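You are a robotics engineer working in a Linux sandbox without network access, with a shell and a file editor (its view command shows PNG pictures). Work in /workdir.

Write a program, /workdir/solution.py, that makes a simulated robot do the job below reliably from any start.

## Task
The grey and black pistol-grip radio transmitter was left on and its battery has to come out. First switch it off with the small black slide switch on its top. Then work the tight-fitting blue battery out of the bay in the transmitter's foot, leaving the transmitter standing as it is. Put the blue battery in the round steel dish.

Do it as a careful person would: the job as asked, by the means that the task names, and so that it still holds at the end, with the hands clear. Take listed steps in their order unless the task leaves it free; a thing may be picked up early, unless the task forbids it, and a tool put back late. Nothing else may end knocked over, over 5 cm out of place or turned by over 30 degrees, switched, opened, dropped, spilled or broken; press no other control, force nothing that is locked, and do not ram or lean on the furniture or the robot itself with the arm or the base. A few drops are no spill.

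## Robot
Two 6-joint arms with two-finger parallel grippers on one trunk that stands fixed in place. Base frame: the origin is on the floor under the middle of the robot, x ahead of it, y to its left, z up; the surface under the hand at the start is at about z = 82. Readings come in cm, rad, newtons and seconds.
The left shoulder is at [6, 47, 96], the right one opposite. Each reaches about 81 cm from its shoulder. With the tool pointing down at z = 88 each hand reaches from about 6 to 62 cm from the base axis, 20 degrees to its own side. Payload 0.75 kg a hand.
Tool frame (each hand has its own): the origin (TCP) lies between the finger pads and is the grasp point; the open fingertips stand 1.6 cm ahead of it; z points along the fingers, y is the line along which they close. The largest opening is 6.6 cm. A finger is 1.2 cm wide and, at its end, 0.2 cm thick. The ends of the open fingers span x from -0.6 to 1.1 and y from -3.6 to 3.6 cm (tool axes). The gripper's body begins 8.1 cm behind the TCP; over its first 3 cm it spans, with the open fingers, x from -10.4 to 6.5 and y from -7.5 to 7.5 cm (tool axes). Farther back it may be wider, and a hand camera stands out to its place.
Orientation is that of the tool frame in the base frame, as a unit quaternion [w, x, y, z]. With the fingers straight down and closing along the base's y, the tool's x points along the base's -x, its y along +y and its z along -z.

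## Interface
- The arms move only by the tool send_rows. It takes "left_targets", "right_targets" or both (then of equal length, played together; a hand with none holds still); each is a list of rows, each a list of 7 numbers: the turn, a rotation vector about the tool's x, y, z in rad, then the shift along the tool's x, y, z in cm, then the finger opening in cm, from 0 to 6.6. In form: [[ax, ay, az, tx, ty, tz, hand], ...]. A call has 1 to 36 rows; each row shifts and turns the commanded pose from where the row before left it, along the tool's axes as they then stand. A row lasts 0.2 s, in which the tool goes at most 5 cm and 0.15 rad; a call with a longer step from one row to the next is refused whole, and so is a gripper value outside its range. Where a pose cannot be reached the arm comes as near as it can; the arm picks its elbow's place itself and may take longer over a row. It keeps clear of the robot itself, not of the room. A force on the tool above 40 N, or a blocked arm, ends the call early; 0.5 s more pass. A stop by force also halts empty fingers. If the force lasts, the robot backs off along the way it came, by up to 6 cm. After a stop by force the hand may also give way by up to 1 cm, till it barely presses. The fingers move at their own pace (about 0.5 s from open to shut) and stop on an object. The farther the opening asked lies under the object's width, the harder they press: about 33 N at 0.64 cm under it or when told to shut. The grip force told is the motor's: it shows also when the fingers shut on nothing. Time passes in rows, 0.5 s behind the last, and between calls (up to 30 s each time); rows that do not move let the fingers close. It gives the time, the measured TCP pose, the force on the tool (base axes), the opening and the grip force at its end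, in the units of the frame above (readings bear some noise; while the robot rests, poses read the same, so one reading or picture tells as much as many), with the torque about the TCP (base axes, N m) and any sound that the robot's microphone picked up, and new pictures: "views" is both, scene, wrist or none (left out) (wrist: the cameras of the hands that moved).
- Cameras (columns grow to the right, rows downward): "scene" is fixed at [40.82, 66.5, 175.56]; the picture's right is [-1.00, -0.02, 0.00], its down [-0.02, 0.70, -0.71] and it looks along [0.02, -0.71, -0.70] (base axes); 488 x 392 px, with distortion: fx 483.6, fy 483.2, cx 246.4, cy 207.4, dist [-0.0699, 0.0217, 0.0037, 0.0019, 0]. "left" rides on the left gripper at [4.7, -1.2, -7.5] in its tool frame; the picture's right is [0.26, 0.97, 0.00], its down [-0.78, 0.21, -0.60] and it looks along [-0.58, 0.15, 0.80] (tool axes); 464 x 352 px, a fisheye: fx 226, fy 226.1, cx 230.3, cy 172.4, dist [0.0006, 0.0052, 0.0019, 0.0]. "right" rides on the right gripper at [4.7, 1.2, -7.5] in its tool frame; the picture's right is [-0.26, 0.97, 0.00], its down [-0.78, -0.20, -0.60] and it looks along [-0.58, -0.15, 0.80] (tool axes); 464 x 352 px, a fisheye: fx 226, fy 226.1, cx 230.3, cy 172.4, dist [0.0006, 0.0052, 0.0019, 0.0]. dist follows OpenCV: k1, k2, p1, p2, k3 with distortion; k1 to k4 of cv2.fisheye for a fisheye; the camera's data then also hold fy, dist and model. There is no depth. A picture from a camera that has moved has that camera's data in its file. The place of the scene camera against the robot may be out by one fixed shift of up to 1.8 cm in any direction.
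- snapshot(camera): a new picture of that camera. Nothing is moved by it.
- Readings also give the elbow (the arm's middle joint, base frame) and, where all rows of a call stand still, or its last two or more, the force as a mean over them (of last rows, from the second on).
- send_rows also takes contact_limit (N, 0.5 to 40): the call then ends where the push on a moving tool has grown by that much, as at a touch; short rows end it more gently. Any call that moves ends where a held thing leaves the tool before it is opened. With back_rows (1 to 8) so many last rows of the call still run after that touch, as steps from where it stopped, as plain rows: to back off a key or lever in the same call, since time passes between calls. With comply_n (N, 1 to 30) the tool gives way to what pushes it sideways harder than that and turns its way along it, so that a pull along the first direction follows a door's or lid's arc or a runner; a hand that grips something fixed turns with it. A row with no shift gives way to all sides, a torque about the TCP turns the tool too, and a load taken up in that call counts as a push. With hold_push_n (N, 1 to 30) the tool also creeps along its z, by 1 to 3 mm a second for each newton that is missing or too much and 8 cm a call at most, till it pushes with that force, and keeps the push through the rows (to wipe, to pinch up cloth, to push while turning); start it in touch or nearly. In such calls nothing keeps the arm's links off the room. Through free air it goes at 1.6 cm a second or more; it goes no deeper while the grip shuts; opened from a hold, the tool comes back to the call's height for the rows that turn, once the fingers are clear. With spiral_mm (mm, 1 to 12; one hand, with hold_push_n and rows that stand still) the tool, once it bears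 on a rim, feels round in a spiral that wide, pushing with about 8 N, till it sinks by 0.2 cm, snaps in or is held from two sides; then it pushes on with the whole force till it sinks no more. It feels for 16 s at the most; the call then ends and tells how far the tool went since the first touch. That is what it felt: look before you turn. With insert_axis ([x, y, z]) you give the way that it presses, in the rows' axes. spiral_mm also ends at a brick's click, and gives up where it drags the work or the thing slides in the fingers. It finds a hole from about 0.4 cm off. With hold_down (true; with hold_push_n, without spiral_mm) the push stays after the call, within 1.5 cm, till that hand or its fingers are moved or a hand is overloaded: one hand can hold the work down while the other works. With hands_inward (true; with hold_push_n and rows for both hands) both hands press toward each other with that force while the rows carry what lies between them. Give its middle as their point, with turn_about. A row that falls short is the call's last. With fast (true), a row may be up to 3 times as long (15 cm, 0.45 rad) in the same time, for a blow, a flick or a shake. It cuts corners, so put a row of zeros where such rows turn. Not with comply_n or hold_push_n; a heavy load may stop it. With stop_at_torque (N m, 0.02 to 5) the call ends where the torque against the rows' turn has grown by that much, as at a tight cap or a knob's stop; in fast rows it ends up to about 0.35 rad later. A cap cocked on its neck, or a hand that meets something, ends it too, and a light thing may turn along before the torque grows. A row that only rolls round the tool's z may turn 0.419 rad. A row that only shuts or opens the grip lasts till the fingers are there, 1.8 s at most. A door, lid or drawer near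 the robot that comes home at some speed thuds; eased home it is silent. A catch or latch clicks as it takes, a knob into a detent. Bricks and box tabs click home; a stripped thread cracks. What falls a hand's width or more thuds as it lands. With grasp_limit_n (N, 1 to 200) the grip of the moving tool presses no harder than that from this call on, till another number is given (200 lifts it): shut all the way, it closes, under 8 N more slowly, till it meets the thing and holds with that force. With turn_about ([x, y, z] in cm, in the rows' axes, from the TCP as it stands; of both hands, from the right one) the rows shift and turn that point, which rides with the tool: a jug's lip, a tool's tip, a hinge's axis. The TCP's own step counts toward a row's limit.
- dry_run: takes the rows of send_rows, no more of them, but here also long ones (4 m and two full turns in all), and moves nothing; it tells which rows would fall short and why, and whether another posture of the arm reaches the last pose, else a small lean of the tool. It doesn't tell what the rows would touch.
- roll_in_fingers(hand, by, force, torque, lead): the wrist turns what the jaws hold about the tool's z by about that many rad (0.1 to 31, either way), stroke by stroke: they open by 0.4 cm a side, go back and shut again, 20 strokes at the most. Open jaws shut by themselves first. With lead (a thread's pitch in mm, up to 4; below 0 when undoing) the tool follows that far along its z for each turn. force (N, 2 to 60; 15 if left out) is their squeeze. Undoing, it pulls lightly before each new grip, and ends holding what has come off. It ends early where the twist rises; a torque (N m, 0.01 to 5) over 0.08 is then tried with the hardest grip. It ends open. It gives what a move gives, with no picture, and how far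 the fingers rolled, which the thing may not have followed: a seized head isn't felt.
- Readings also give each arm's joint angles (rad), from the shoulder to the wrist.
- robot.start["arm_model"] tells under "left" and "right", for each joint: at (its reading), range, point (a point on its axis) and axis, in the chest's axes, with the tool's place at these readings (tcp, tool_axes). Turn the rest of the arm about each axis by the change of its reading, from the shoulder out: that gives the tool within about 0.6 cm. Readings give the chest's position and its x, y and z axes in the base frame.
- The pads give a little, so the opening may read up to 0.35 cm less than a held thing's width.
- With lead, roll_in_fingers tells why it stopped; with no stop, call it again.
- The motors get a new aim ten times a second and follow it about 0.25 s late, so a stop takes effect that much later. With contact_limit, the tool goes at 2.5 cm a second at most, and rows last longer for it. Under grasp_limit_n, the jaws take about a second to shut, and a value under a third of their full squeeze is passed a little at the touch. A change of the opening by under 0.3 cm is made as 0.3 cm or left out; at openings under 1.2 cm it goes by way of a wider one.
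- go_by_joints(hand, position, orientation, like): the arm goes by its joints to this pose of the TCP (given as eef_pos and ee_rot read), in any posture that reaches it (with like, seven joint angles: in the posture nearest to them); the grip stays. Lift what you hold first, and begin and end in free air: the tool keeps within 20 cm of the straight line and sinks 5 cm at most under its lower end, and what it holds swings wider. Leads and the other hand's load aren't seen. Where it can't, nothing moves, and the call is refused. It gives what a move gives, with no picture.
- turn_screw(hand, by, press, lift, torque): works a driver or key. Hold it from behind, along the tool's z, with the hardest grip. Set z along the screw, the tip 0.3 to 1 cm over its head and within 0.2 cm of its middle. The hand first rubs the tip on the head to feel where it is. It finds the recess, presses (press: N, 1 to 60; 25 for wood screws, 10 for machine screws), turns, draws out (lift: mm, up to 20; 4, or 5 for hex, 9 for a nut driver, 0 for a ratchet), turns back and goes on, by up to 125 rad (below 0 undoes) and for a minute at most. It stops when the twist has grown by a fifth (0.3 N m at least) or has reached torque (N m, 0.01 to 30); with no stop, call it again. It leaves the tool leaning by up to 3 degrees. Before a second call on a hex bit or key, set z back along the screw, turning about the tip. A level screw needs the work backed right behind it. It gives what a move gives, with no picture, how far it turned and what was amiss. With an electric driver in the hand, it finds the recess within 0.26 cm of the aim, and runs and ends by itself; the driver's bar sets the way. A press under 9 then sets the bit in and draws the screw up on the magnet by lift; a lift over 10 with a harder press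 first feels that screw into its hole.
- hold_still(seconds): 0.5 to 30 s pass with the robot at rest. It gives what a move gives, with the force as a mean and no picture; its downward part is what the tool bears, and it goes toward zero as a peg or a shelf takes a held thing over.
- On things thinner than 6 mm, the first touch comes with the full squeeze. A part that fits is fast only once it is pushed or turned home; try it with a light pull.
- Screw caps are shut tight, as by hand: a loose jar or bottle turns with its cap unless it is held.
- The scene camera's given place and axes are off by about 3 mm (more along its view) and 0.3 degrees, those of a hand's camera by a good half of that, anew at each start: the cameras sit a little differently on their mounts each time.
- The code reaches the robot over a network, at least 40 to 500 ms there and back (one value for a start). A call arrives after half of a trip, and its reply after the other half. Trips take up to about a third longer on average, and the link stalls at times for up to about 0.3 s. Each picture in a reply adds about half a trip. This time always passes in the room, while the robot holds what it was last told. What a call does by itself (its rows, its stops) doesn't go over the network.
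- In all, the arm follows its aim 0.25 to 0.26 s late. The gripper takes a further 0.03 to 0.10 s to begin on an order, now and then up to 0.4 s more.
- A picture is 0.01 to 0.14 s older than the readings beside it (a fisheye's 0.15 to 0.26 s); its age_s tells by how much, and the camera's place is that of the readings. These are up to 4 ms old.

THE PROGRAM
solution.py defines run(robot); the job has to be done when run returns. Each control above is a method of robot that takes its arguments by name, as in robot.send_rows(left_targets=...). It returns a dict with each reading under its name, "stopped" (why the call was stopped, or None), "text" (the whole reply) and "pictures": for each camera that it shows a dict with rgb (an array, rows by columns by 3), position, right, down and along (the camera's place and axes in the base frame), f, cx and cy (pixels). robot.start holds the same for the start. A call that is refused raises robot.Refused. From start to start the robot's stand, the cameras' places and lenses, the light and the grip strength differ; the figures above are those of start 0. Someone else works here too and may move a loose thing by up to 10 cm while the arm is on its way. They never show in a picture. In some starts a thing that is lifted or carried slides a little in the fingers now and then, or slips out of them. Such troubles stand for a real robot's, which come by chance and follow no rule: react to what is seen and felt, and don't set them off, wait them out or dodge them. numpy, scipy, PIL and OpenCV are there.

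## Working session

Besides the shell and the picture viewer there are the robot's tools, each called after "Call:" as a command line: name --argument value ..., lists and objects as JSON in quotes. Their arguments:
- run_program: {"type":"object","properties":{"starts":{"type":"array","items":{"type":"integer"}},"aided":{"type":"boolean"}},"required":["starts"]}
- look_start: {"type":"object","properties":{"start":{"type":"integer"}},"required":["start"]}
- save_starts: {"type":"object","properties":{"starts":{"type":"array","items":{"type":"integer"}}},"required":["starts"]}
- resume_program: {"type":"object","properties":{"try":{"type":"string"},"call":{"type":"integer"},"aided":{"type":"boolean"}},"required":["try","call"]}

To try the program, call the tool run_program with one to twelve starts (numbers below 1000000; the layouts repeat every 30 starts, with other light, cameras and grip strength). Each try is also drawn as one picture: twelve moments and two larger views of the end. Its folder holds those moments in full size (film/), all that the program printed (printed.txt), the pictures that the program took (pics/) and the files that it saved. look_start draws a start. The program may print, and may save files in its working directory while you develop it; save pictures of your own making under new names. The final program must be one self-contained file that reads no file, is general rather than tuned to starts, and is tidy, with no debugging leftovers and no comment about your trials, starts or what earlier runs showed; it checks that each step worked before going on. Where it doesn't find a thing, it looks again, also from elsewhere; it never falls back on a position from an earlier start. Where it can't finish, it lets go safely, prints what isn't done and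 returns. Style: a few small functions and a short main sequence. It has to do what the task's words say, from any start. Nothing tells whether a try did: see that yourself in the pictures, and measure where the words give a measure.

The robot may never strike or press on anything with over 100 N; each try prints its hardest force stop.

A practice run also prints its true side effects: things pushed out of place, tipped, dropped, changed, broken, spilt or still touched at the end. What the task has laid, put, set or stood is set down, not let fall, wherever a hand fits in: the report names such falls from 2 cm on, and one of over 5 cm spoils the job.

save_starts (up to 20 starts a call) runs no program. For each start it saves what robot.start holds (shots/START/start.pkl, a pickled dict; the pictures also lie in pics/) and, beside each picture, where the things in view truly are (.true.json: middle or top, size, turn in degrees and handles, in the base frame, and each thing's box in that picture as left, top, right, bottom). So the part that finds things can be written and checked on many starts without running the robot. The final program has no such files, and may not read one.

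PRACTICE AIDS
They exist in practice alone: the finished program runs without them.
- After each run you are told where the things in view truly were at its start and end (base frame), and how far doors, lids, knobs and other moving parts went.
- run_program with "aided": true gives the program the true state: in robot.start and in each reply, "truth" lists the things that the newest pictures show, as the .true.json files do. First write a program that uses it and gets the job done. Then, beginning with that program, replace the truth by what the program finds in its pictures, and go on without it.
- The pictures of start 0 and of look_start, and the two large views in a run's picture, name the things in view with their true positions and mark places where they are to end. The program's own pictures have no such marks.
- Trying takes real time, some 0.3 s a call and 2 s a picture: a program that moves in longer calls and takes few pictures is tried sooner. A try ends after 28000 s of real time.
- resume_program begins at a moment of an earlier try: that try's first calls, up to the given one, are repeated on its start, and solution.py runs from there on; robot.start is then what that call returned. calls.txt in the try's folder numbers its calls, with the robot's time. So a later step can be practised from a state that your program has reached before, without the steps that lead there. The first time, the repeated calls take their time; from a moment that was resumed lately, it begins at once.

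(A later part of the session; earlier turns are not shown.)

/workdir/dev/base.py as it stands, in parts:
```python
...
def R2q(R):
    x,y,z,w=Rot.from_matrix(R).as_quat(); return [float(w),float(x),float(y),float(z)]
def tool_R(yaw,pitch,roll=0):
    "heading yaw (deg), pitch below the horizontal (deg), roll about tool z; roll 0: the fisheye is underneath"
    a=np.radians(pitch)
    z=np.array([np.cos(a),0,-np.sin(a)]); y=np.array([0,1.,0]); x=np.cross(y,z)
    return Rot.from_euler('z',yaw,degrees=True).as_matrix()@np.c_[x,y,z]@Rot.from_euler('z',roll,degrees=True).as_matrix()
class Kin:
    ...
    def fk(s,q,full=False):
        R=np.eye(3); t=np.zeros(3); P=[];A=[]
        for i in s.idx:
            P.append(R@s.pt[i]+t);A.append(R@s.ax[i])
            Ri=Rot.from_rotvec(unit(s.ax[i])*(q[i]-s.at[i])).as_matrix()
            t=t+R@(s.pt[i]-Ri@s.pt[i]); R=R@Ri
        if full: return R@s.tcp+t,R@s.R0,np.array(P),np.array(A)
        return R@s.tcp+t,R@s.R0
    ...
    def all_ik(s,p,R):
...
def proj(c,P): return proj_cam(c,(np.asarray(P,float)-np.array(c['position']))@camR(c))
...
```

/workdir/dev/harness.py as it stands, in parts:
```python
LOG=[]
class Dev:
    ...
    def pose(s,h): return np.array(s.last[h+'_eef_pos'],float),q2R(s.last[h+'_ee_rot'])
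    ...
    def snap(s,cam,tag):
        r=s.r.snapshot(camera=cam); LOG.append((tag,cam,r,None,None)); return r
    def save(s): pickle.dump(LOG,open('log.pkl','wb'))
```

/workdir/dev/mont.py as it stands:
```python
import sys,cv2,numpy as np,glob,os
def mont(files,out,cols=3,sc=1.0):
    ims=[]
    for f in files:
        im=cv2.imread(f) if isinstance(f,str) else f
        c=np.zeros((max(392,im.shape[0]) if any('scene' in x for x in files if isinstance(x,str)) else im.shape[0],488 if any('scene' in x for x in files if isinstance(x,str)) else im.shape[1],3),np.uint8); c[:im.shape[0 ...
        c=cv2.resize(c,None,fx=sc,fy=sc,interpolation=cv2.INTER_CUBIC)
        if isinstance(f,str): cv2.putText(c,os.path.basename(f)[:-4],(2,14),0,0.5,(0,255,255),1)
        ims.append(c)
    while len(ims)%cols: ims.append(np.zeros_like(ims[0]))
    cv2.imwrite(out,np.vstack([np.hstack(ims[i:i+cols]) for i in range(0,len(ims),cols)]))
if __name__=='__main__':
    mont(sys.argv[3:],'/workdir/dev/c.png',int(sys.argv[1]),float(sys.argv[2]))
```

View /workdir/dev/c.png

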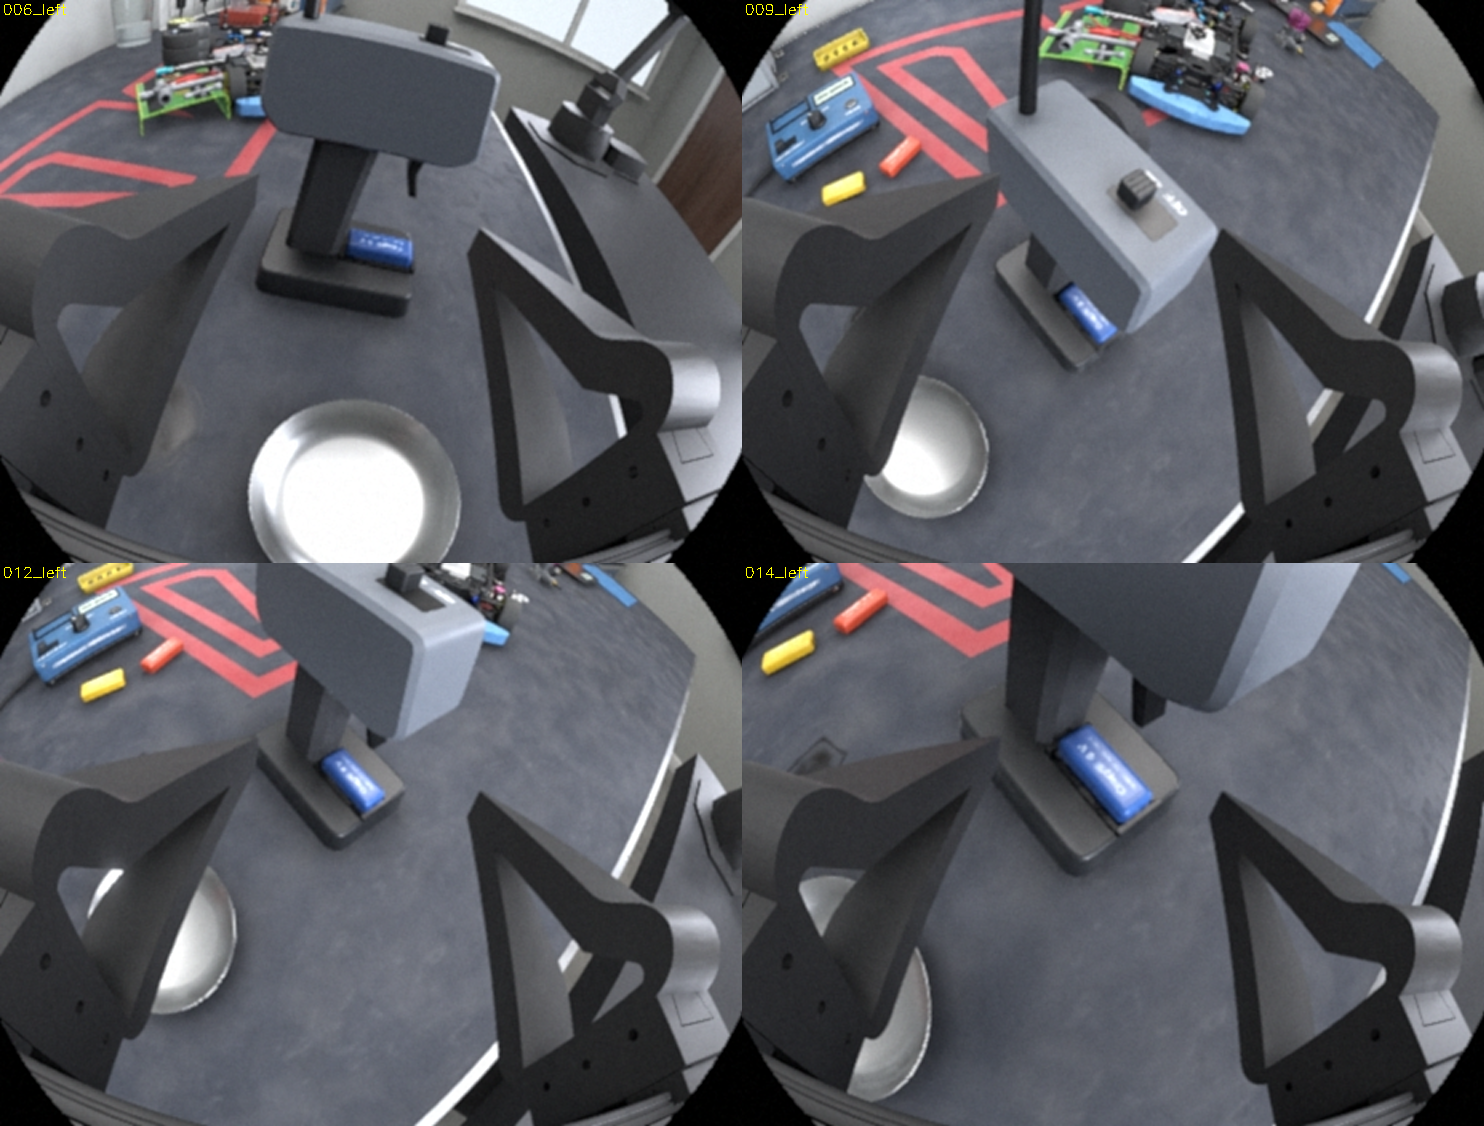

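```bash
cd /workdir; cat > dev/coll.py <<'E'
def boxpts(x,y,z,st=1.0):
    g=[np.linspace(a,b,max(2,int((b-a)/st)+1)) for a,b in (x,y,z)]
    return np.stack(np.meshgrid(*g),-1).reshape(-1,3)
def grip_pts(gap=6.6):
    P=[boxpts((-2,3),(-7.5,7.5),(-12,-8.1),1.5),boxpts((3,6.5),(-3,3),(-10,-6.5),1.5),boxpts((-10.4,-6),(-2.2,2.2),(-13,-9.6),1.5),boxpts((-2.5,2.5),(-3,3),(-20,-12),2)]
    for z in np.arange(-8,1.7,0.8):
        k=(1.6-z)/9.6
        for sg in (1,-1): P.append(boxpts((-0.6-1.2*k,1.1+1.2*k),sorted((sg*gap/2,sg*(gap/2+0.25+3.3*min(1,k*1.5)))),(z,z+0.01),0.8))
    return np.vstack(P)
# rough transmitter boxes about the battery's middle (z absolute)
BOX={'foot':((-3,8.6),(-3.6,3.6),(82,84.6)),'grip':((2.7,7.2),(-1.6,1.6),(84.6,95)),'head':((-3.7,9.3),(-2.7,2.7),(94.6,101.2)),'ant':((7.2,8.4),(-.5,.5),(101,108.2)),
     'wheel':((3,8.6),(-5.8,-2.7),(95.2,100.8)),'trig':((-1.5,0),(-.6,.6),(91,95)),'knob':((0,1.2),(-.6,.6),(101,102.4)),'dish':((-6,6),(12,24),(82,84.5)),'table':((-25,60),(-100,60),(70,82)),'car':((5,30),(-60,-25),(82,91)),'bottle':((10,20),(35,52),(82,99))}
def clear(p,R,b,gap=6.6):
    P=grip_pts(gap)@R.T+p-[b[0],b[1],0]; out={}
    for k,bx in BOX.items():
        bx=np.array(bx); d=np.maximum(bx[:,0]-P,P-bx[:,1]); out[k]=(np.linalg.norm(np.maximum(d,0),axis=1)+np.minimum(d.max(1),0)).min()
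    return out
E
cat > dev/tour2.py <<'E'
def tour(sg):
    return [('via',[36,22*sg,106],(-50*sg,30,0)),
      ('side_sw',[47,9*sg,103],(-80*sg,25,0)),
      ('via',[48,16*sg,98],(-90*sg,30,0)),
      ('side_low',[50,13*sg,92],(-90*sg,30,0)),
      ('side_bat',[47,8*sg,89],(-90*sg,30,0)),
      ('diag_low',[38,10*sg,91],(-50*sg,35,0)),
      ('front_low',[36,0,89],(0,28,0)),
      ('front_low2',[40,0,87],(0,28,0)),
      ('front_mid',[34,0,99],(0,35,0)),
      ('via',[32,8*sg,105],(0,30,90*sg)),
      ('via',[32,0,102],(0,20,170*sg)),
      ('front_hi',[33,0,98],(0,15,180)),
      ('front_above',[39,0,91],(0,35,180)),
      ('via',[34,0,102],(0,20,180)),
      ('front_top',[42,0,108],(0,20,180)),
      ('via',[32,8*sg,110],(0,30,90*sg)),
      ('via',[36,22*sg,108],(-50*sg,30,0)),
      ('via',[42,20*sg,106],(-90*sg,20,-90*sg)),
      ('side_hi',[50,14*sg,99],(-90*sg,10,180)),
      ('side_above',[47,7*sg,92],(-90*sg,35,180)),
      ('via',[48,14*sg,102],(-90*sg,20,180)),
      ('side_top',[47,4*sg,107],(-90*sg,20,180)),
      ('via',[42,20*sg,110],(-90*sg,20,-90*sg)),
      ('via',[36,22*sg,110],(-50*sg,30,0)),
      ('home',[30,47*sg,115.8],(0,90,0))]
E
cat > dev/t3.py <<'E'
import sys; sys.path.insert(0,'dev')
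from base import *
exec(open('dev/coll.py').read()); exec(open('dev/tour2.py').read())
st=pickle.load(open('shots/1/start.pkl','rb'))
for h,sg in (('left',1),('right',-1)):
    K=Kin(st,h); q0=K.at
    for tag,p,a in tour(sg):
        sol=[q for q in K.all_ik(np.array(p,float),tool_R(*a)) if q[5]>0]
        if not sol: print(tag,'NONE'); continue
        q1=min(sol,key=lambda q:np.abs(q-q0).sum())
        cs=[clear(*K.fk(q0+(q1-q0)*k/15),(47.1,0)) for k in range(16)]
        m=min((v,k) for c in cs for k,v in c.items())
        print(h,tag,q1,'%.1f %s'%m); q0=q1
E
python3 dev/t3.py
```

```text
left via [ 0.56 -0.4   0.    2.31  0.94  0.34 -1.07] 18.7 head
left side_sw [ 0.49  0.32  0.    1.63  1.32  0.83 -1.7 ] 4.3 head
left via [ 0.32  0.4   0.    1.62  1.19  1.09 -1.85] 4.3 head
left side_low [ 0.36  0.58  0.    1.54  1.25  1.02 -1.94] 5.1 dish
left side_bat [ 0.49  0.62  0.    1.59  1.36  0.9  -2.01] 2.1 dish
diag_low NONE
left front_low [ 1.31  0.69  0.    1.47 -1.27  1.1   2.03] -5.2 table
left front_low2 [ 1.24  0.77  0.    1.41 -1.31  1.04  2.02] 2.3 table
left front_mid [ 1.33  0.51  0.    1.36 -1.02  1.2   1.69] 2.3 table
left via [ 1.35  0.19  0.    1.7  -1.11  1.23  0.18] 7.7 head
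left via [ 1.42  0.5   0.    1.44 -1.29  1.31 -1.1 ] 9.4 head
left front_hi [ 1.41  0.58  0.    1.5  -1.42  1.31 -1.1 ] 8.5 table
left front_above [ 1.23  0.66  0.    1.38 -1.11  1.04 -1.34] 4.2 head
left via [ 1.38  0.51  0.    1.42 -1.3   1.28 -1.29] 3.6 head
left front_top [ 1.22  0.53  0.    1.17 -1.25  1.2  -1.56] 4.5 head
left via [ 1.35  0.15  0.    1.58 -1.07  1.3   0.03] 5.7 head
left via [ 0.56 -0.42  0.    2.25  0.79  0.39 -0.91] 12.2 head
left via [ 0.22  0.12  0.    1.87  1.33  1.23 -0.34] 10.6 bottle
left side_hi [0.29 0.55 0.   1.59 1.58 1.23 1.03] 4.3 bottle
left side_above [0.52 0.57 0.   1.51 1.17 0.88 1.37] 3.5 grip
left via [0.33 0.4  0.   1.61 1.37 1.14 1.24] 3.4 head
left side_top [0.53 0.45 0.   1.35 1.3  1.   1.52] 4.1 head
left via [ 0.22  0.08  0.    1.79  1.29  1.27 -0.21] 4.1 ant
left via [ 0.56 -0.43  0.    2.2   0.68  0.44 -0.79] 14.1 bottle
left home [ 0.   -0.34  0.    1.59 -0.    1.89 -0.  ] 20.0 head
right via [ 0.56 -0.4   0.    2.3   0.93  0.34 -1.07] 18.5 car
right side_sw [ 0.49  0.32  0.    1.63  1.32  0.83 -1.7 ] 2.8 wheel
right via [ 0.32  0.4   0.    1.62  1.19  1.09 -1.85] 2.8 wheel
right side_low [ 0.36  0.58  0.    1.54  1.25  1.02 -1.93] 0.4 car
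right side_bat [ 0.49  0.62  0.    1.59  1.36  0.9  -2.01] 0.4 car
diag_low NONE
right front_low [ 1.31  0.69  0.    1.47 -1.27  1.1   2.03] -5.2 table
right front_low2 [ 1.24  0.77  0.    1.41 -1.31  1.04  2.02] 2.3 table
right front_mid [ 1.33  0.51  0.    1.37 -1.02  1.2   1.69] 2.3 table
right via [ 1.35  0.19  0.    1.7  -1.11  1.23  0.18] 7.7 head
right via [ 1.42  0.5   0.    1.44 -1.29  1.31 -1.1 ] 9.4 head
right front_hi [ 1.41  0.58  0.    1.5  -1.42  1.31 -1.1 ] 8.5 table
right front_above [ 1.23  0.66  0.    1.38 -1.11  1.04 -1.34] 4.2 head
right via [ 1.38  0.51  0.    1.42 -1.3   1.28 -1.29] 3.6 head
right front_top [ 1.22  0.53  0.    1.17 -1.25  1.2  -1.56] 4.5 head
right via [ 1.35  0.15  0.    1.58 -1.07  1.3   0.03] 5.7 head
right via [ 0.56 -0.42  0.    2.25  0.79  0.39 -0.91] 12.2 head
right via [ 0.22  0.12  0.    1.87  1.33  1.23 -0.34] 13.4 car
right side_hi [0.29 0.54 0.   1.59 1.58 1.23 1.03] -0.1 car
right side_above [0.52 0.57 0.   1.51 1.17 0.88 1.37] -0.1 car
right via [0.33 0.4  0.   1.61 1.37 1.14 1.24] 1.2 wheel
right side_top [0.53 0.45 0.   1.35 1.3  1.   1.52] 3.0 wheel
right via [ 0.22  0.08  0.    1.79  1.29  1.27 -0.21] 4.1 ant
right via [ 0.56 -0.43  0.    2.2   0.68  0.44 -0.79] 16.6 wheel
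right home [-0.   -0.34  0.    1.59 -0.    1.89 -0.  ] 20.0 head
```

```bash
cd /workdir; python3 - <<'E'
s=open('dev/tour2.py').read()
s=s.replace("('diag_low',[38,10*sg,91],(-50*sg,35,0)),","('via',[44,14*sg,98],(-80*sg,35,0)),('via',[34,12*sg,98],(-45*sg,55,0)),('via',[33,3*sg,96],(-10*sg,35,0)),")
s=s.replace("('side_low',[50,13*sg,92]","('side_low',[47,13*sg,92]").replace("('side_hi',[50,14*sg,99]","('side_hi',[46,14*sg,100]").replace("('side_above',[47,7*sg,92]","('side_above',[46,8*sg,92]").replace("[47,9*sg,103]","[46,10*sg,103]")
open('dev/tour2.py','w').write(s)
E
python3 dev/t3.py | awk '$(NF-1)<3'
cat > dev/e2.py <<'E'
def run(robot):
    d=Dev(robot)
    try:
        for h,sg in (('left',1),('right',-1)):
            K=d.K[h]; q0=K.at
            for tag,p,a in tour(sg):
                R=tool_R(*a); p=np.array(p,float)
                q0=min([q for q in K.all_ik(p,R) if q[5]>0],key=lambda q:np.abs(q-q0).sum())
                t=d.last['time_s']
                d.last=robot.go_by_joints(hand=h,position=list(map(float,p)),orientation=R2q(R),like=list(map(float,q0)))
                pm,Rm=d.pose(h)
                print(tag,h,'t %.1f %.1f'%(t,d.last['time_s']),'err',pm-p,np.degrees(Rot.from_matrix(Rm@R.T).as_rotvec()),'dq',np.degrees(d.last[h+'_joint angles']-q0),'F',d.last[h+'_ft_force'],d.last['stopped'])
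                LOG.append((tag,h,d.last,p,R))
                if d.last['stopped']: print(d.last['text']); return
                if tag!='via':
                    robot.hold_still(seconds=0.5); d.snap(h,tag)
                    if tag in('front_low','side_bat','front_top'): d.snap('scene',tag)
            print(d.last['text'])
    finally: d.save()
E
cat dev/base.py dev/harness.py dev/tour2.py dev/e2.py > solution.py
```

```text
left side_bat [ 0.49  0.62  0.    1.59  1.36  0.9  -2.01] 2.1 dish
left via [ 0.45  0.23  0.    1.84  1.18  0.8  -1.71] 2.1 dish
left front_low2 [ 1.24  0.77  0.    1.41 -1.31  1.04  2.02] 2.3 table
left front_mid [ 1.33  0.51  0.    1.36 -1.02  1.2   1.69] 2.3 table
right side_low [ 0.39  0.51  0.    1.68  1.3   0.98 -2.  ] 2.1 car
right side_bat [ 0.49  0.62  0.    1.59  1.36  0.9  -2.01] 2.1 car
right front_low2 [ 1.24  0.77  0.    1.41 -1.31  1.04  2.02] 2.3 table
right front_mid [ 1.33  0.51  0.    1.37 -1.02  1.2   1.69] 2.3 table
right side_above [0.52 0.53 0.   1.59 1.19 0.87 1.33] 2.3 wheel
right via [0.33 0.4  0.   1.61 1.37 1.14 1.24] 1.8 wheel
```

Call:
run_program --starts '[1]' --aided true

```text
start 1: the program ran to its end; ended at 135 s after 112 calls; force stops 0; side effects: none; picture: runs/005_start1/film.png
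truly, at the start (base frame, cm): transmitter switch middle [47.7, 0.0, 101.8], slid to 1.2 (shut 0.0, open 1.2); radio transmitter middle [49.9, 0.0, 95.1], turned 0.0 degrees; transmitter battery middle [47.1, 0.0, 85.3], turned 0.0 degrees; steel parts dish middle [47.0, 18.0, 83.2], turned -90.0 degrees; lid middle [62.0, 47.0, 98.3], turned -90.0 degrees; front foam wheel middle [56.6, -37.7, 85.0], turned -57.0 degrees; fuel bottle middle [62.0, 47.0, 90.4], turned -90.0 degrees; front left steering knuckle middle [57.4, -37.2, 85.0], turned to -0.0 degrees (shut -18.0, open 18.0); exhaust coupler middle [60.5, -43.5, 83.3], turned -90.0 degrees
truly, at the end (base frame, cm): transmitter switch middle [47.7, 0.0, 101.8], slid to 1.2 (shut 0.0, open 1.2); radio transmitter middle [49.9, 0.0, 95.1], turned 0.0 degrees; transmitter battery middle [47.1, 0.0, 85.3], turned 0.0 degrees; steel parts dish middle [47.0, 18.0, 83.2], turned -90.0 degrees; lid middle [62.0, 47.0, 98.3], turned -90.0 degrees; front foam wheel middle [56.6, -37.7, 85.0], turned -57.0 degrees; fuel bottle middle [62.0, 47.0, 90.4], turned -90.0 degrees; front left steering knuckle middle [57.4, -37.2, 85.0], turned to -0.0 degrees (shut -18.0, open 18.0); exhaust coupler middle [60.5, -43.5, 83.3], turned -90.0 degrees; front left suspension arm middle [60.2, -36.1, 84.1], turned to -0.0 degrees (shut 0.0, open 4.0)
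truly, parts that move: transmitter switch slides from 0 (shut) to 12 (open) mm: 12 at the start, 12 to 12 on the way, 12 at the end; front left steering knuckle turns from -18 (shut) to 18 (open) degrees: -0 at the start, -0 to -0 on the way, -0 at the end; transmitter brake trigger turns from 0 (shut) to 22 (open) degrees: -0 at the start, -0 to -0 on the way, -0 at the end; transmitter steering wheel turns from -35 (shut) to 35 (open) degrees: -0 at the start, -0 to -0 on the way, -0 at the end; charger current dial turns from 0 (shut) to 90 (open) degrees: 0 at the start, 0 to 0 on the way, 0 at the end; charger start key slides from 0 (shut) to 2 (open) mm: -0 at the start, -0 to -0 on the way, -0 at the end; front right steering knuckle turns from -18 (shut) to 18 (open) degrees: -0 at the start, -0 to -0 on the way, -0 at the end; front left suspension arm turns from 0 (shut) to 4 (open) degrees: -0 at the start, -0 to -0 on the way, -0 at the end
0.65] [-1.07 -0.03 -0.17] dq [ 0.3   0.15  0.    1.13 -0.44  0.3   0.64] F [-6.7, -18.3, 2.8] None
via right t 103.0 105.7 err [ 0.13  0.29 -2.6 ] [-2.29  1.28  0.07] dq [-0.18  2.71  0.   -0.18  0.66 -0.62 -0.06] F [5.6, 20.8, -3.0] None
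front_top right t 105.7 107.1 err [-0.11  0.09 -2.19] [-2.16  1.03 -0.11] dq [0.14 1.49 0.   1.12 0.13 0.06 0.24] F [-4.3, -8.6, -5.4] None
via right t 107.1 110.8 err [ 0.19  0.58 -1.79] [-2.25  0.63  0.01] dq [-0.14  2.45  0.   -0.22  0.18 -0.15 -0.06] F [6.3, 18.6, 2.0] None
via right t 110.8 114.0 err [ 0.08  0.3  -1.12] [-1.1   1.25  0.58] dq [ 0.18  1.52  0.    0.15  0.17  0.18 -0.57] F [12.4, 8.8, 3.3] None
via right t 114.0 116.0 err [-0.35  0.   -0.74] [-0.78  0.35  0.1 ] dq [ 0.24  0.06  0.    1.   -0.49 -0.43 -0.4 ] F [-15.0, -2.2, -1.9] None
side_hi right t 116.0 118.1 err [-0.24 -0.3  -0.68] [-0.78  0.37  0.31] dq [-0.22  0.19  0.    0.66 -0.69  0.11 -0.29] F [-14.1, -7.3, 2.0] None
side_above right t 118.1 121.1 err [-0.29 -0.36 -0.62] [-0.38  0.83  0.34] dq [-0.3   0.27  0.    0.67 -0.19  0.48 -0.24] F [-13.9, -9.5, 2.8] None
via right t 121.1 123.8 err [ 0.22  0.18 -2.43] [-1.45  2.11  0.09] dq [ 0.18  2.67  0.   -0.32 -0.74 -0.46  0.14] F [17.6, 7.4, -3.7] None
side_top right t 123.8 125.3 err [-0.15 -0.28 -0.93] [-0.73  0.81 -0.03] dq [-0.17  0.08  0.    1.19 -0.23  0.11 -0.25] F [-16.5, -10.7, -2.2] None
via right t 125.3 129.0 err [ 0.49  0.22 -1.62] [-0.62  2.2  -0.14] dq [ 0.24  2.28  0.   -0.13 -0.1  -0.22  0.28] F [16.6, 6.4, -0.4] None
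via right t 129.0 131.1 err [ 0.34  0.14 -1.08] [-0.84  1.95  0.04] dq [-0.28  1.78  0.   -0.38 -0.17  0.75  0.51] F [14.1, 6.0, 4.3] None
home right t 131.1 133.9 err [-0.13  0.1  -0.41] [0.23 0.46 0.46] dq [ 0.12 -0.11  0.    0.92  0.17 -0.26 -0.24] F [-11.0, 1.3, -12.6] None
time_s: 133.9
left_eef_pos: [30.05, 47.02, 115.52]
left_ee_rot: [-0.004, 0.002, 1.0, 0.0]
left_ft_force: [-1.7, 0.5, -0.5]
left_torque: [-0.05, -0.02, -0.05]
left_finger_gap: 6.6
left_grasp_force: 0.0
left_joint angles: [-0.002, -0.337, 0.0, 1.597, 0.0, 1.894, -0.005]
left_elbow: [1.7, 47.0, 126.3]
right_eef_pos: [29.87, -46.9, 115.39]
right_ee_rot: [-0.004, -0.004, 1.0, 0.002]
right_ft_force: [-11.0, 1.3, -12.6]
right_torque: [0.06, -0.41, 0.07]
right_finger_gap: 6.6
right_grasp_force: 0.0
right_joint angles: [0.002, -0.344, 0.0, 1.606, 0.003, 1.89, -0.005]
right_elbow: [1.49, -46.99, 126.29]
chest position: [0.01, -0.0, 95.99]
chest axes: [[1.0, 0.0, 0.0], [0.0, 1.0, 0.0], [0.0, 0.0, 1.0]]
```

```bash
cd /workdir/runs/005_start1; grep ' left t' printed.txt | cut -c1-200; ls pics/*.png | xargs -n1 basename | tr '\n' ' '; cd pics; python3 ../../../dev/mont.py 3 1.3 $(ls *_left.png | tail -n +2 | head -9)
```

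```text
via left t 0.0 2.8 err [ 0.2  -0.07 -0.98] [ 0.79  1.24 -0.04] dq [-0.22  1.45  0.    0.06  0.22  0.3  -0.31] F [12.5, -4.8, 2.4] None
side_sw left t 2.8 4.7 err [-0.32  0.12 -0.85] [1.09 0.85 0.1 ] dq [ 0.19  0.09  0.    0.78 -0.88 -0.3   0.54] F [-14.0, 5.6, -0.9] None
via left t 4.7 7.4 err [-0.32  0.   -0.69] [0.38 1.08 0.41] dq [ 0.21  0.2   0.    0.93  0.19 -0.37  0.13] F [-14.9, 3.9, -0.1] None
side_low left t 7.4 8.5 err [ 0.04  0.17 -0.22] [ 0.13  0.28 -0.16] dq [-0.28  0.33  0.   -0.14 -0.45  0.38  0.22] F [4.1, -0.9, 4.0] None
side_bat left t 8.5 11.1 err [-0.45  0.41 -0.72] [ 0.67  1.1  -0.36] dq [-0.22  0.18  0.    0.88 -0.39  0.4   0.12] F [-13.4, 8.3, 3.3] None
via left t 11.1 14.2 err [-0.05 -0.22 -1.81] [ 0.79  1.93 -0.81] dq [ 0.07  2.47  0.   -0.36 -0.01  0.65 -0.42] F [14.9, -6.7, -3.5] None
via left t 14.2 16.8 err [ 0.04  0.1  -1.56] [1.5  1.43 0.02] dq [-0.24  1.98  0.    0.1   0.54  0.08 -0.46] F [7.2, -7.2, -3.4] None
via left t 16.8 18.9 err [-0.12  0.41 -0.73] [1.03 1.06 0.01] dq [-0.2   0.11  0.    0.78  0.96 -0.42 -0.78] F [-2.5, 14.1, 0.5] None
front_low left t 18.9 20.4 err [-0.17  0.37 -0.79] [ 0.98  0.98 -0.08] dq [-0.1   0.2   0.    0.83  0.69 -0.48 -0.31] F [-3.6, 16.0, 3.3] None
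front_low2 left t 20.4 23.0 err [-0.33  0.49 -0.72] [0.79 0.66 0.47] dq [0.18 0.18 0.   0.82 0.65 0.28 0.25] F [-6.1, 16.5, 5.2] None
front_mid left t 23.0 25.7 err [ 0.08  0.16 -2.79] [ 2.72  0.84 -0.01] dq [-0.19  2.61  0.    0.71  0.01 -0.45  0.36] F [0.4, 1.9, -7.7] None
via left t 25.7 29.2 err [ 0.06 -0.36 -1.75] [1.48 0.96 0.2 ] dq [-0.15  2.23  0.   -0.12  0.36 -0.28  0.44] F [4.7, -16.9, -1.1] None
via left t 29.2 31.4 err [ 0.05  0.21 -0.85] [0.7  0.8  0.11] dq [-0.19  0.38  0.    0.62  0.7  -0.23 -0.02] F [-2.3, 18.6, -1.3] None
front_hi left t 31.4 32.7 err [-0.17 -0.05 -0.27] [-0.35  0.69  0.45] dq [ 0.2   0.3   0.   -0.45  0.91  0.09  0.04] F [0.1, -2.9, 5.1] None
front_above left t 32.7 35.4 err [-0.29  0.41 -0.73] [0.97 0.23 0.37] dq [0.18 0.27 0.   0.9  0.08 0.31 0.3 ] F [-6.1, 17.5, 2.4] None
via left t 35.4 38.1 err [ 0.19 -0.24 -2.47] [ 2.33  1.19 -0.33] dq [-0.29  2.55  0.    0.04  0.56 -0.73 -0.24] F [5.1, -19.9, -3.0] None
front_top left t 38.1 39.5 err [-0.19 -0.02 -1.86] [1.8  0.94 0.42] dq [0.19 1.27 0.   0.84 0.26 0.47 0.24] F [-4.9, 10.6, -4.4] None
via left t 39.5 43.4 err [ 0.2  -0.5  -1.68] [ 2.33  0.49 -0.15] dq [-0.15  2.23  0.   -0.06 -0.04 -0.15 -0.3 ] F [4.6, -17.7, 2.3] None
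via left t 43.4 46.5 err [ 0.08 -0.26 -0.98] [ 0.98  1.26 -0.33] dq [ 0.18  1.41  0.   -0.08 -0.65  0.25  0.49] F [10.8, -7.5, 4.0] None
via left t 46.5 48.5 err [-0.27  0.01 -0.75] [ 1.03  0.51 -0.08] dq [ 0.25  0.19  0.    0.66 -0.77 -0.44 -0.  ] F [-13.6, 1.8, -1.2] None
side_hi left t 48.5 50.6 err [-0.28  0.22 -0.65] [ 0.67  0.36 -0.2 ] dq [-0.15  0.06  0.    0.92 -0.45 -0.06 -0.4 ] F [-12.4, 5.1, 2.4] None
side_above left t 50.6 53.5 err [-0.33  0.3  -0.67] [ 0.46  0.97 -0.23] dq [-0.23  0.26  0.    0.82  0.05  0.3  -0.13] F [-14.0, 7.7, 1.8] None
via left t 53.5 56.2 err [ 0.21 -0.08 -2.28] [1.56 1.96 0.11] dq [ 0.19  2.37  0.   -0.06 -0.74 -0.58  0.14] F [15.7, -5.9, -3.5] None
side_top left t 56.2 57.7 err [-0.14  0.19 -1.01] [ 0.57  0.82 -0.38] dq [-0.16  0.47  0.    1.    0.12  0.39 -0.66] F [-15.2, 9.8, -2.0] None
via left t 57.7 61.4 err [ 0.52 -0.19 -1.5 ] [0.78 2.2  0.14] dq [ 0.13  2.11  0.   -0.18 -0.32 -0.23  0.45] F [15.8, -5.4, -0.1] None
via left t 61.4 63.4 err [ 0.29 -0.1  -0.97] [ 0.67  1.69 -0.22] dq [-0.39  1.49  0.   -0.15  0.68  0.77 -0.45] F [11.4, -5.6, 4.4] None
home left t 63.4 66.1 err [-0.12 -0.11 -0.33] [-0.23  0.34 -0.57] dq [ 0.11 -0.1   0.    0.82  0.18 -0.27 -0.36] F [-9.9, -1.2, -11.9] None
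000_left.png 000_right.png 000_scene.png 005_left.png 009_left.png 013_left.png 014_scene.png 021_left.png 022_scene.png 025_left.png 029_left.png 035_left.png 038_left.png 043_left.png 044_scene.png 052_left.png 055_left.png 060_left.png 066_left.png 071_right.png 076_right.png 079_right.png 080_scene.png 087_right.png 088_scene.png 091_right.png 095_right.png 101_right.png 104_right.png 109_right.png 110_scene.png 117_right.png 121_right.png 125_right.png 131_right.png 
```

View /workdir/dev/c.png

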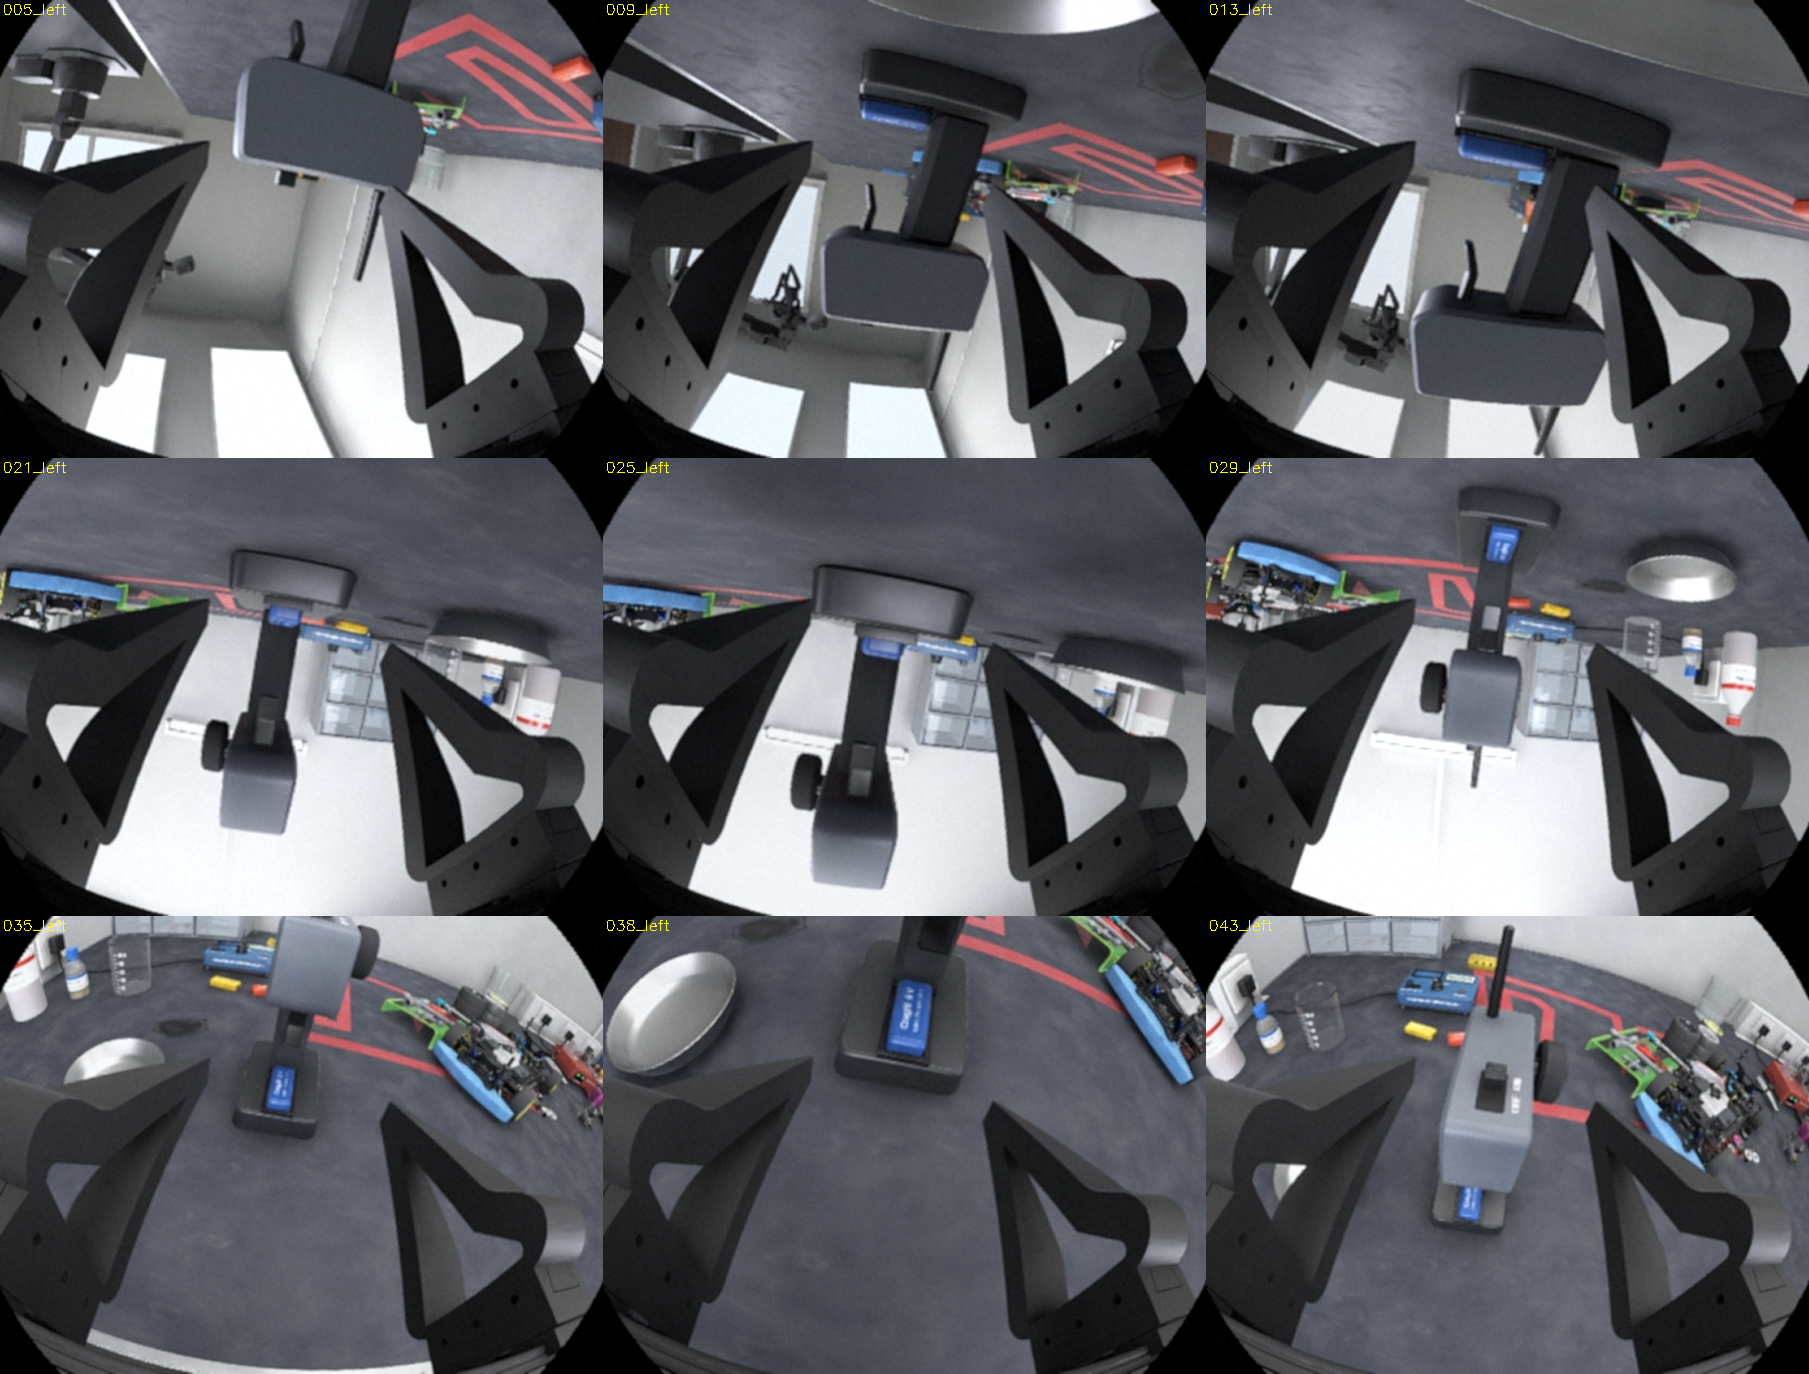

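```bash
cd /workdir/runs/005_start1/pics; python3 ../../../dev/mont.py 3 1.3 052_left.png 055_left.png 060_left.png 076_right.png 079_right.png 071_right.png 117_right.png 121_right.png 125_right.png
```

```text
(no output)
```

View /workdir/dev/c.png

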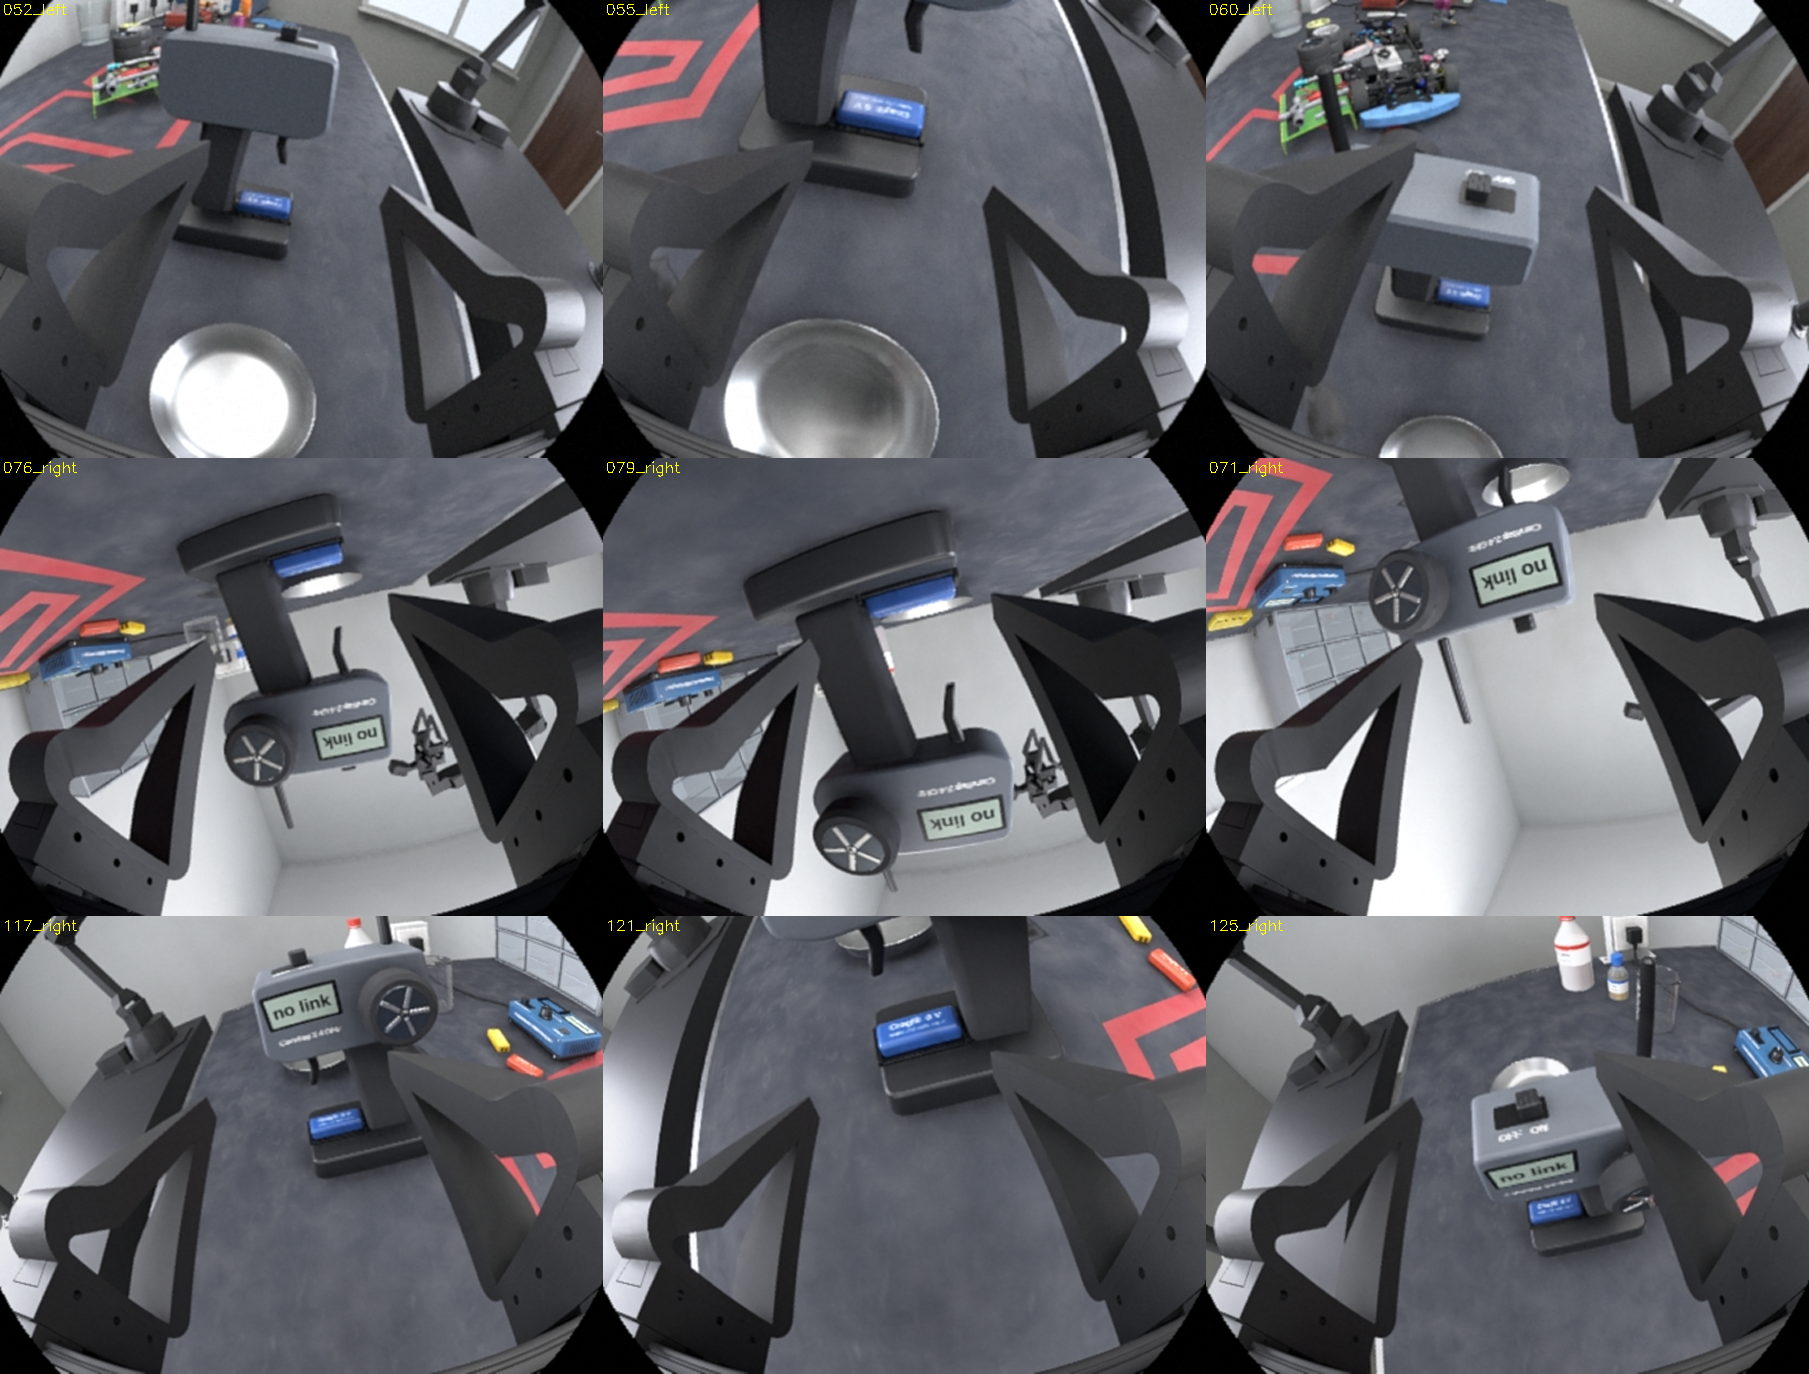

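```bash
cd /workdir; cat > dev/ortho.py <<'E'
import sys; sys.path.insert(0,'/workdir/dev')
from base import *
def load(path):
    c=json.load(open(path+'.json')); c['rgb']=cv2.imread(path+'.png')[...,::-1].copy(); return c
def gam(im,g=0.55): return (255*(im/255.)**g).astype(np.uint8)
def plane(c,o,u,v,ur,vr,s=30):
    U,V=np.meshgrid(np.arange(ur[0],ur[1],1/s),np.arange(vr[1],vr[0],-1/s))
    uv=proj(c,np.array(o)+U[...,None]*np.array(u)+V[...,None]*np.array(v)).astype(np.float32)
    im=gam(cv2.remap(c['rgb'][...,::-1].copy(),uv[...,0],uv[...,1],cv2.INTER_CUBIC))
    for a in range(int(ur[0])+1,int(ur[1])):
        for b in range(int(vr[0])+1,int(vr[1])):
            cv2.circle(im,(int((a-ur[0])*s),int((vr[1]-b)*s)),1,(0,255,255),-1)
        if a%2==0: cv2.putText(im,str(a),(int((a-ur[0])*s)-5,12),0,0.4,(0,255,255))
    for b in range(int(vr[0])+1,int(vr[1])):
        if b%2==0: cv2.putText(im,str(b),(0,int((vr[1]-b)*s)+4),0,0.4,(0,255,255))
    return im
if __name__=='__main__':
    d='runs/005_start1/pics/'
    ims=[plane(load(d+n),[47.1,y,82],[1,0,0],[0,0,1],(-6,12),(-3,28)) for n,y in (('009_left',2),('013_left',2),('076_right',-2))]
    cv2.imwrite('dev/c.png',np.hstack(ims))
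E
python3 dev/ortho.py
```

```text
(no output)
```

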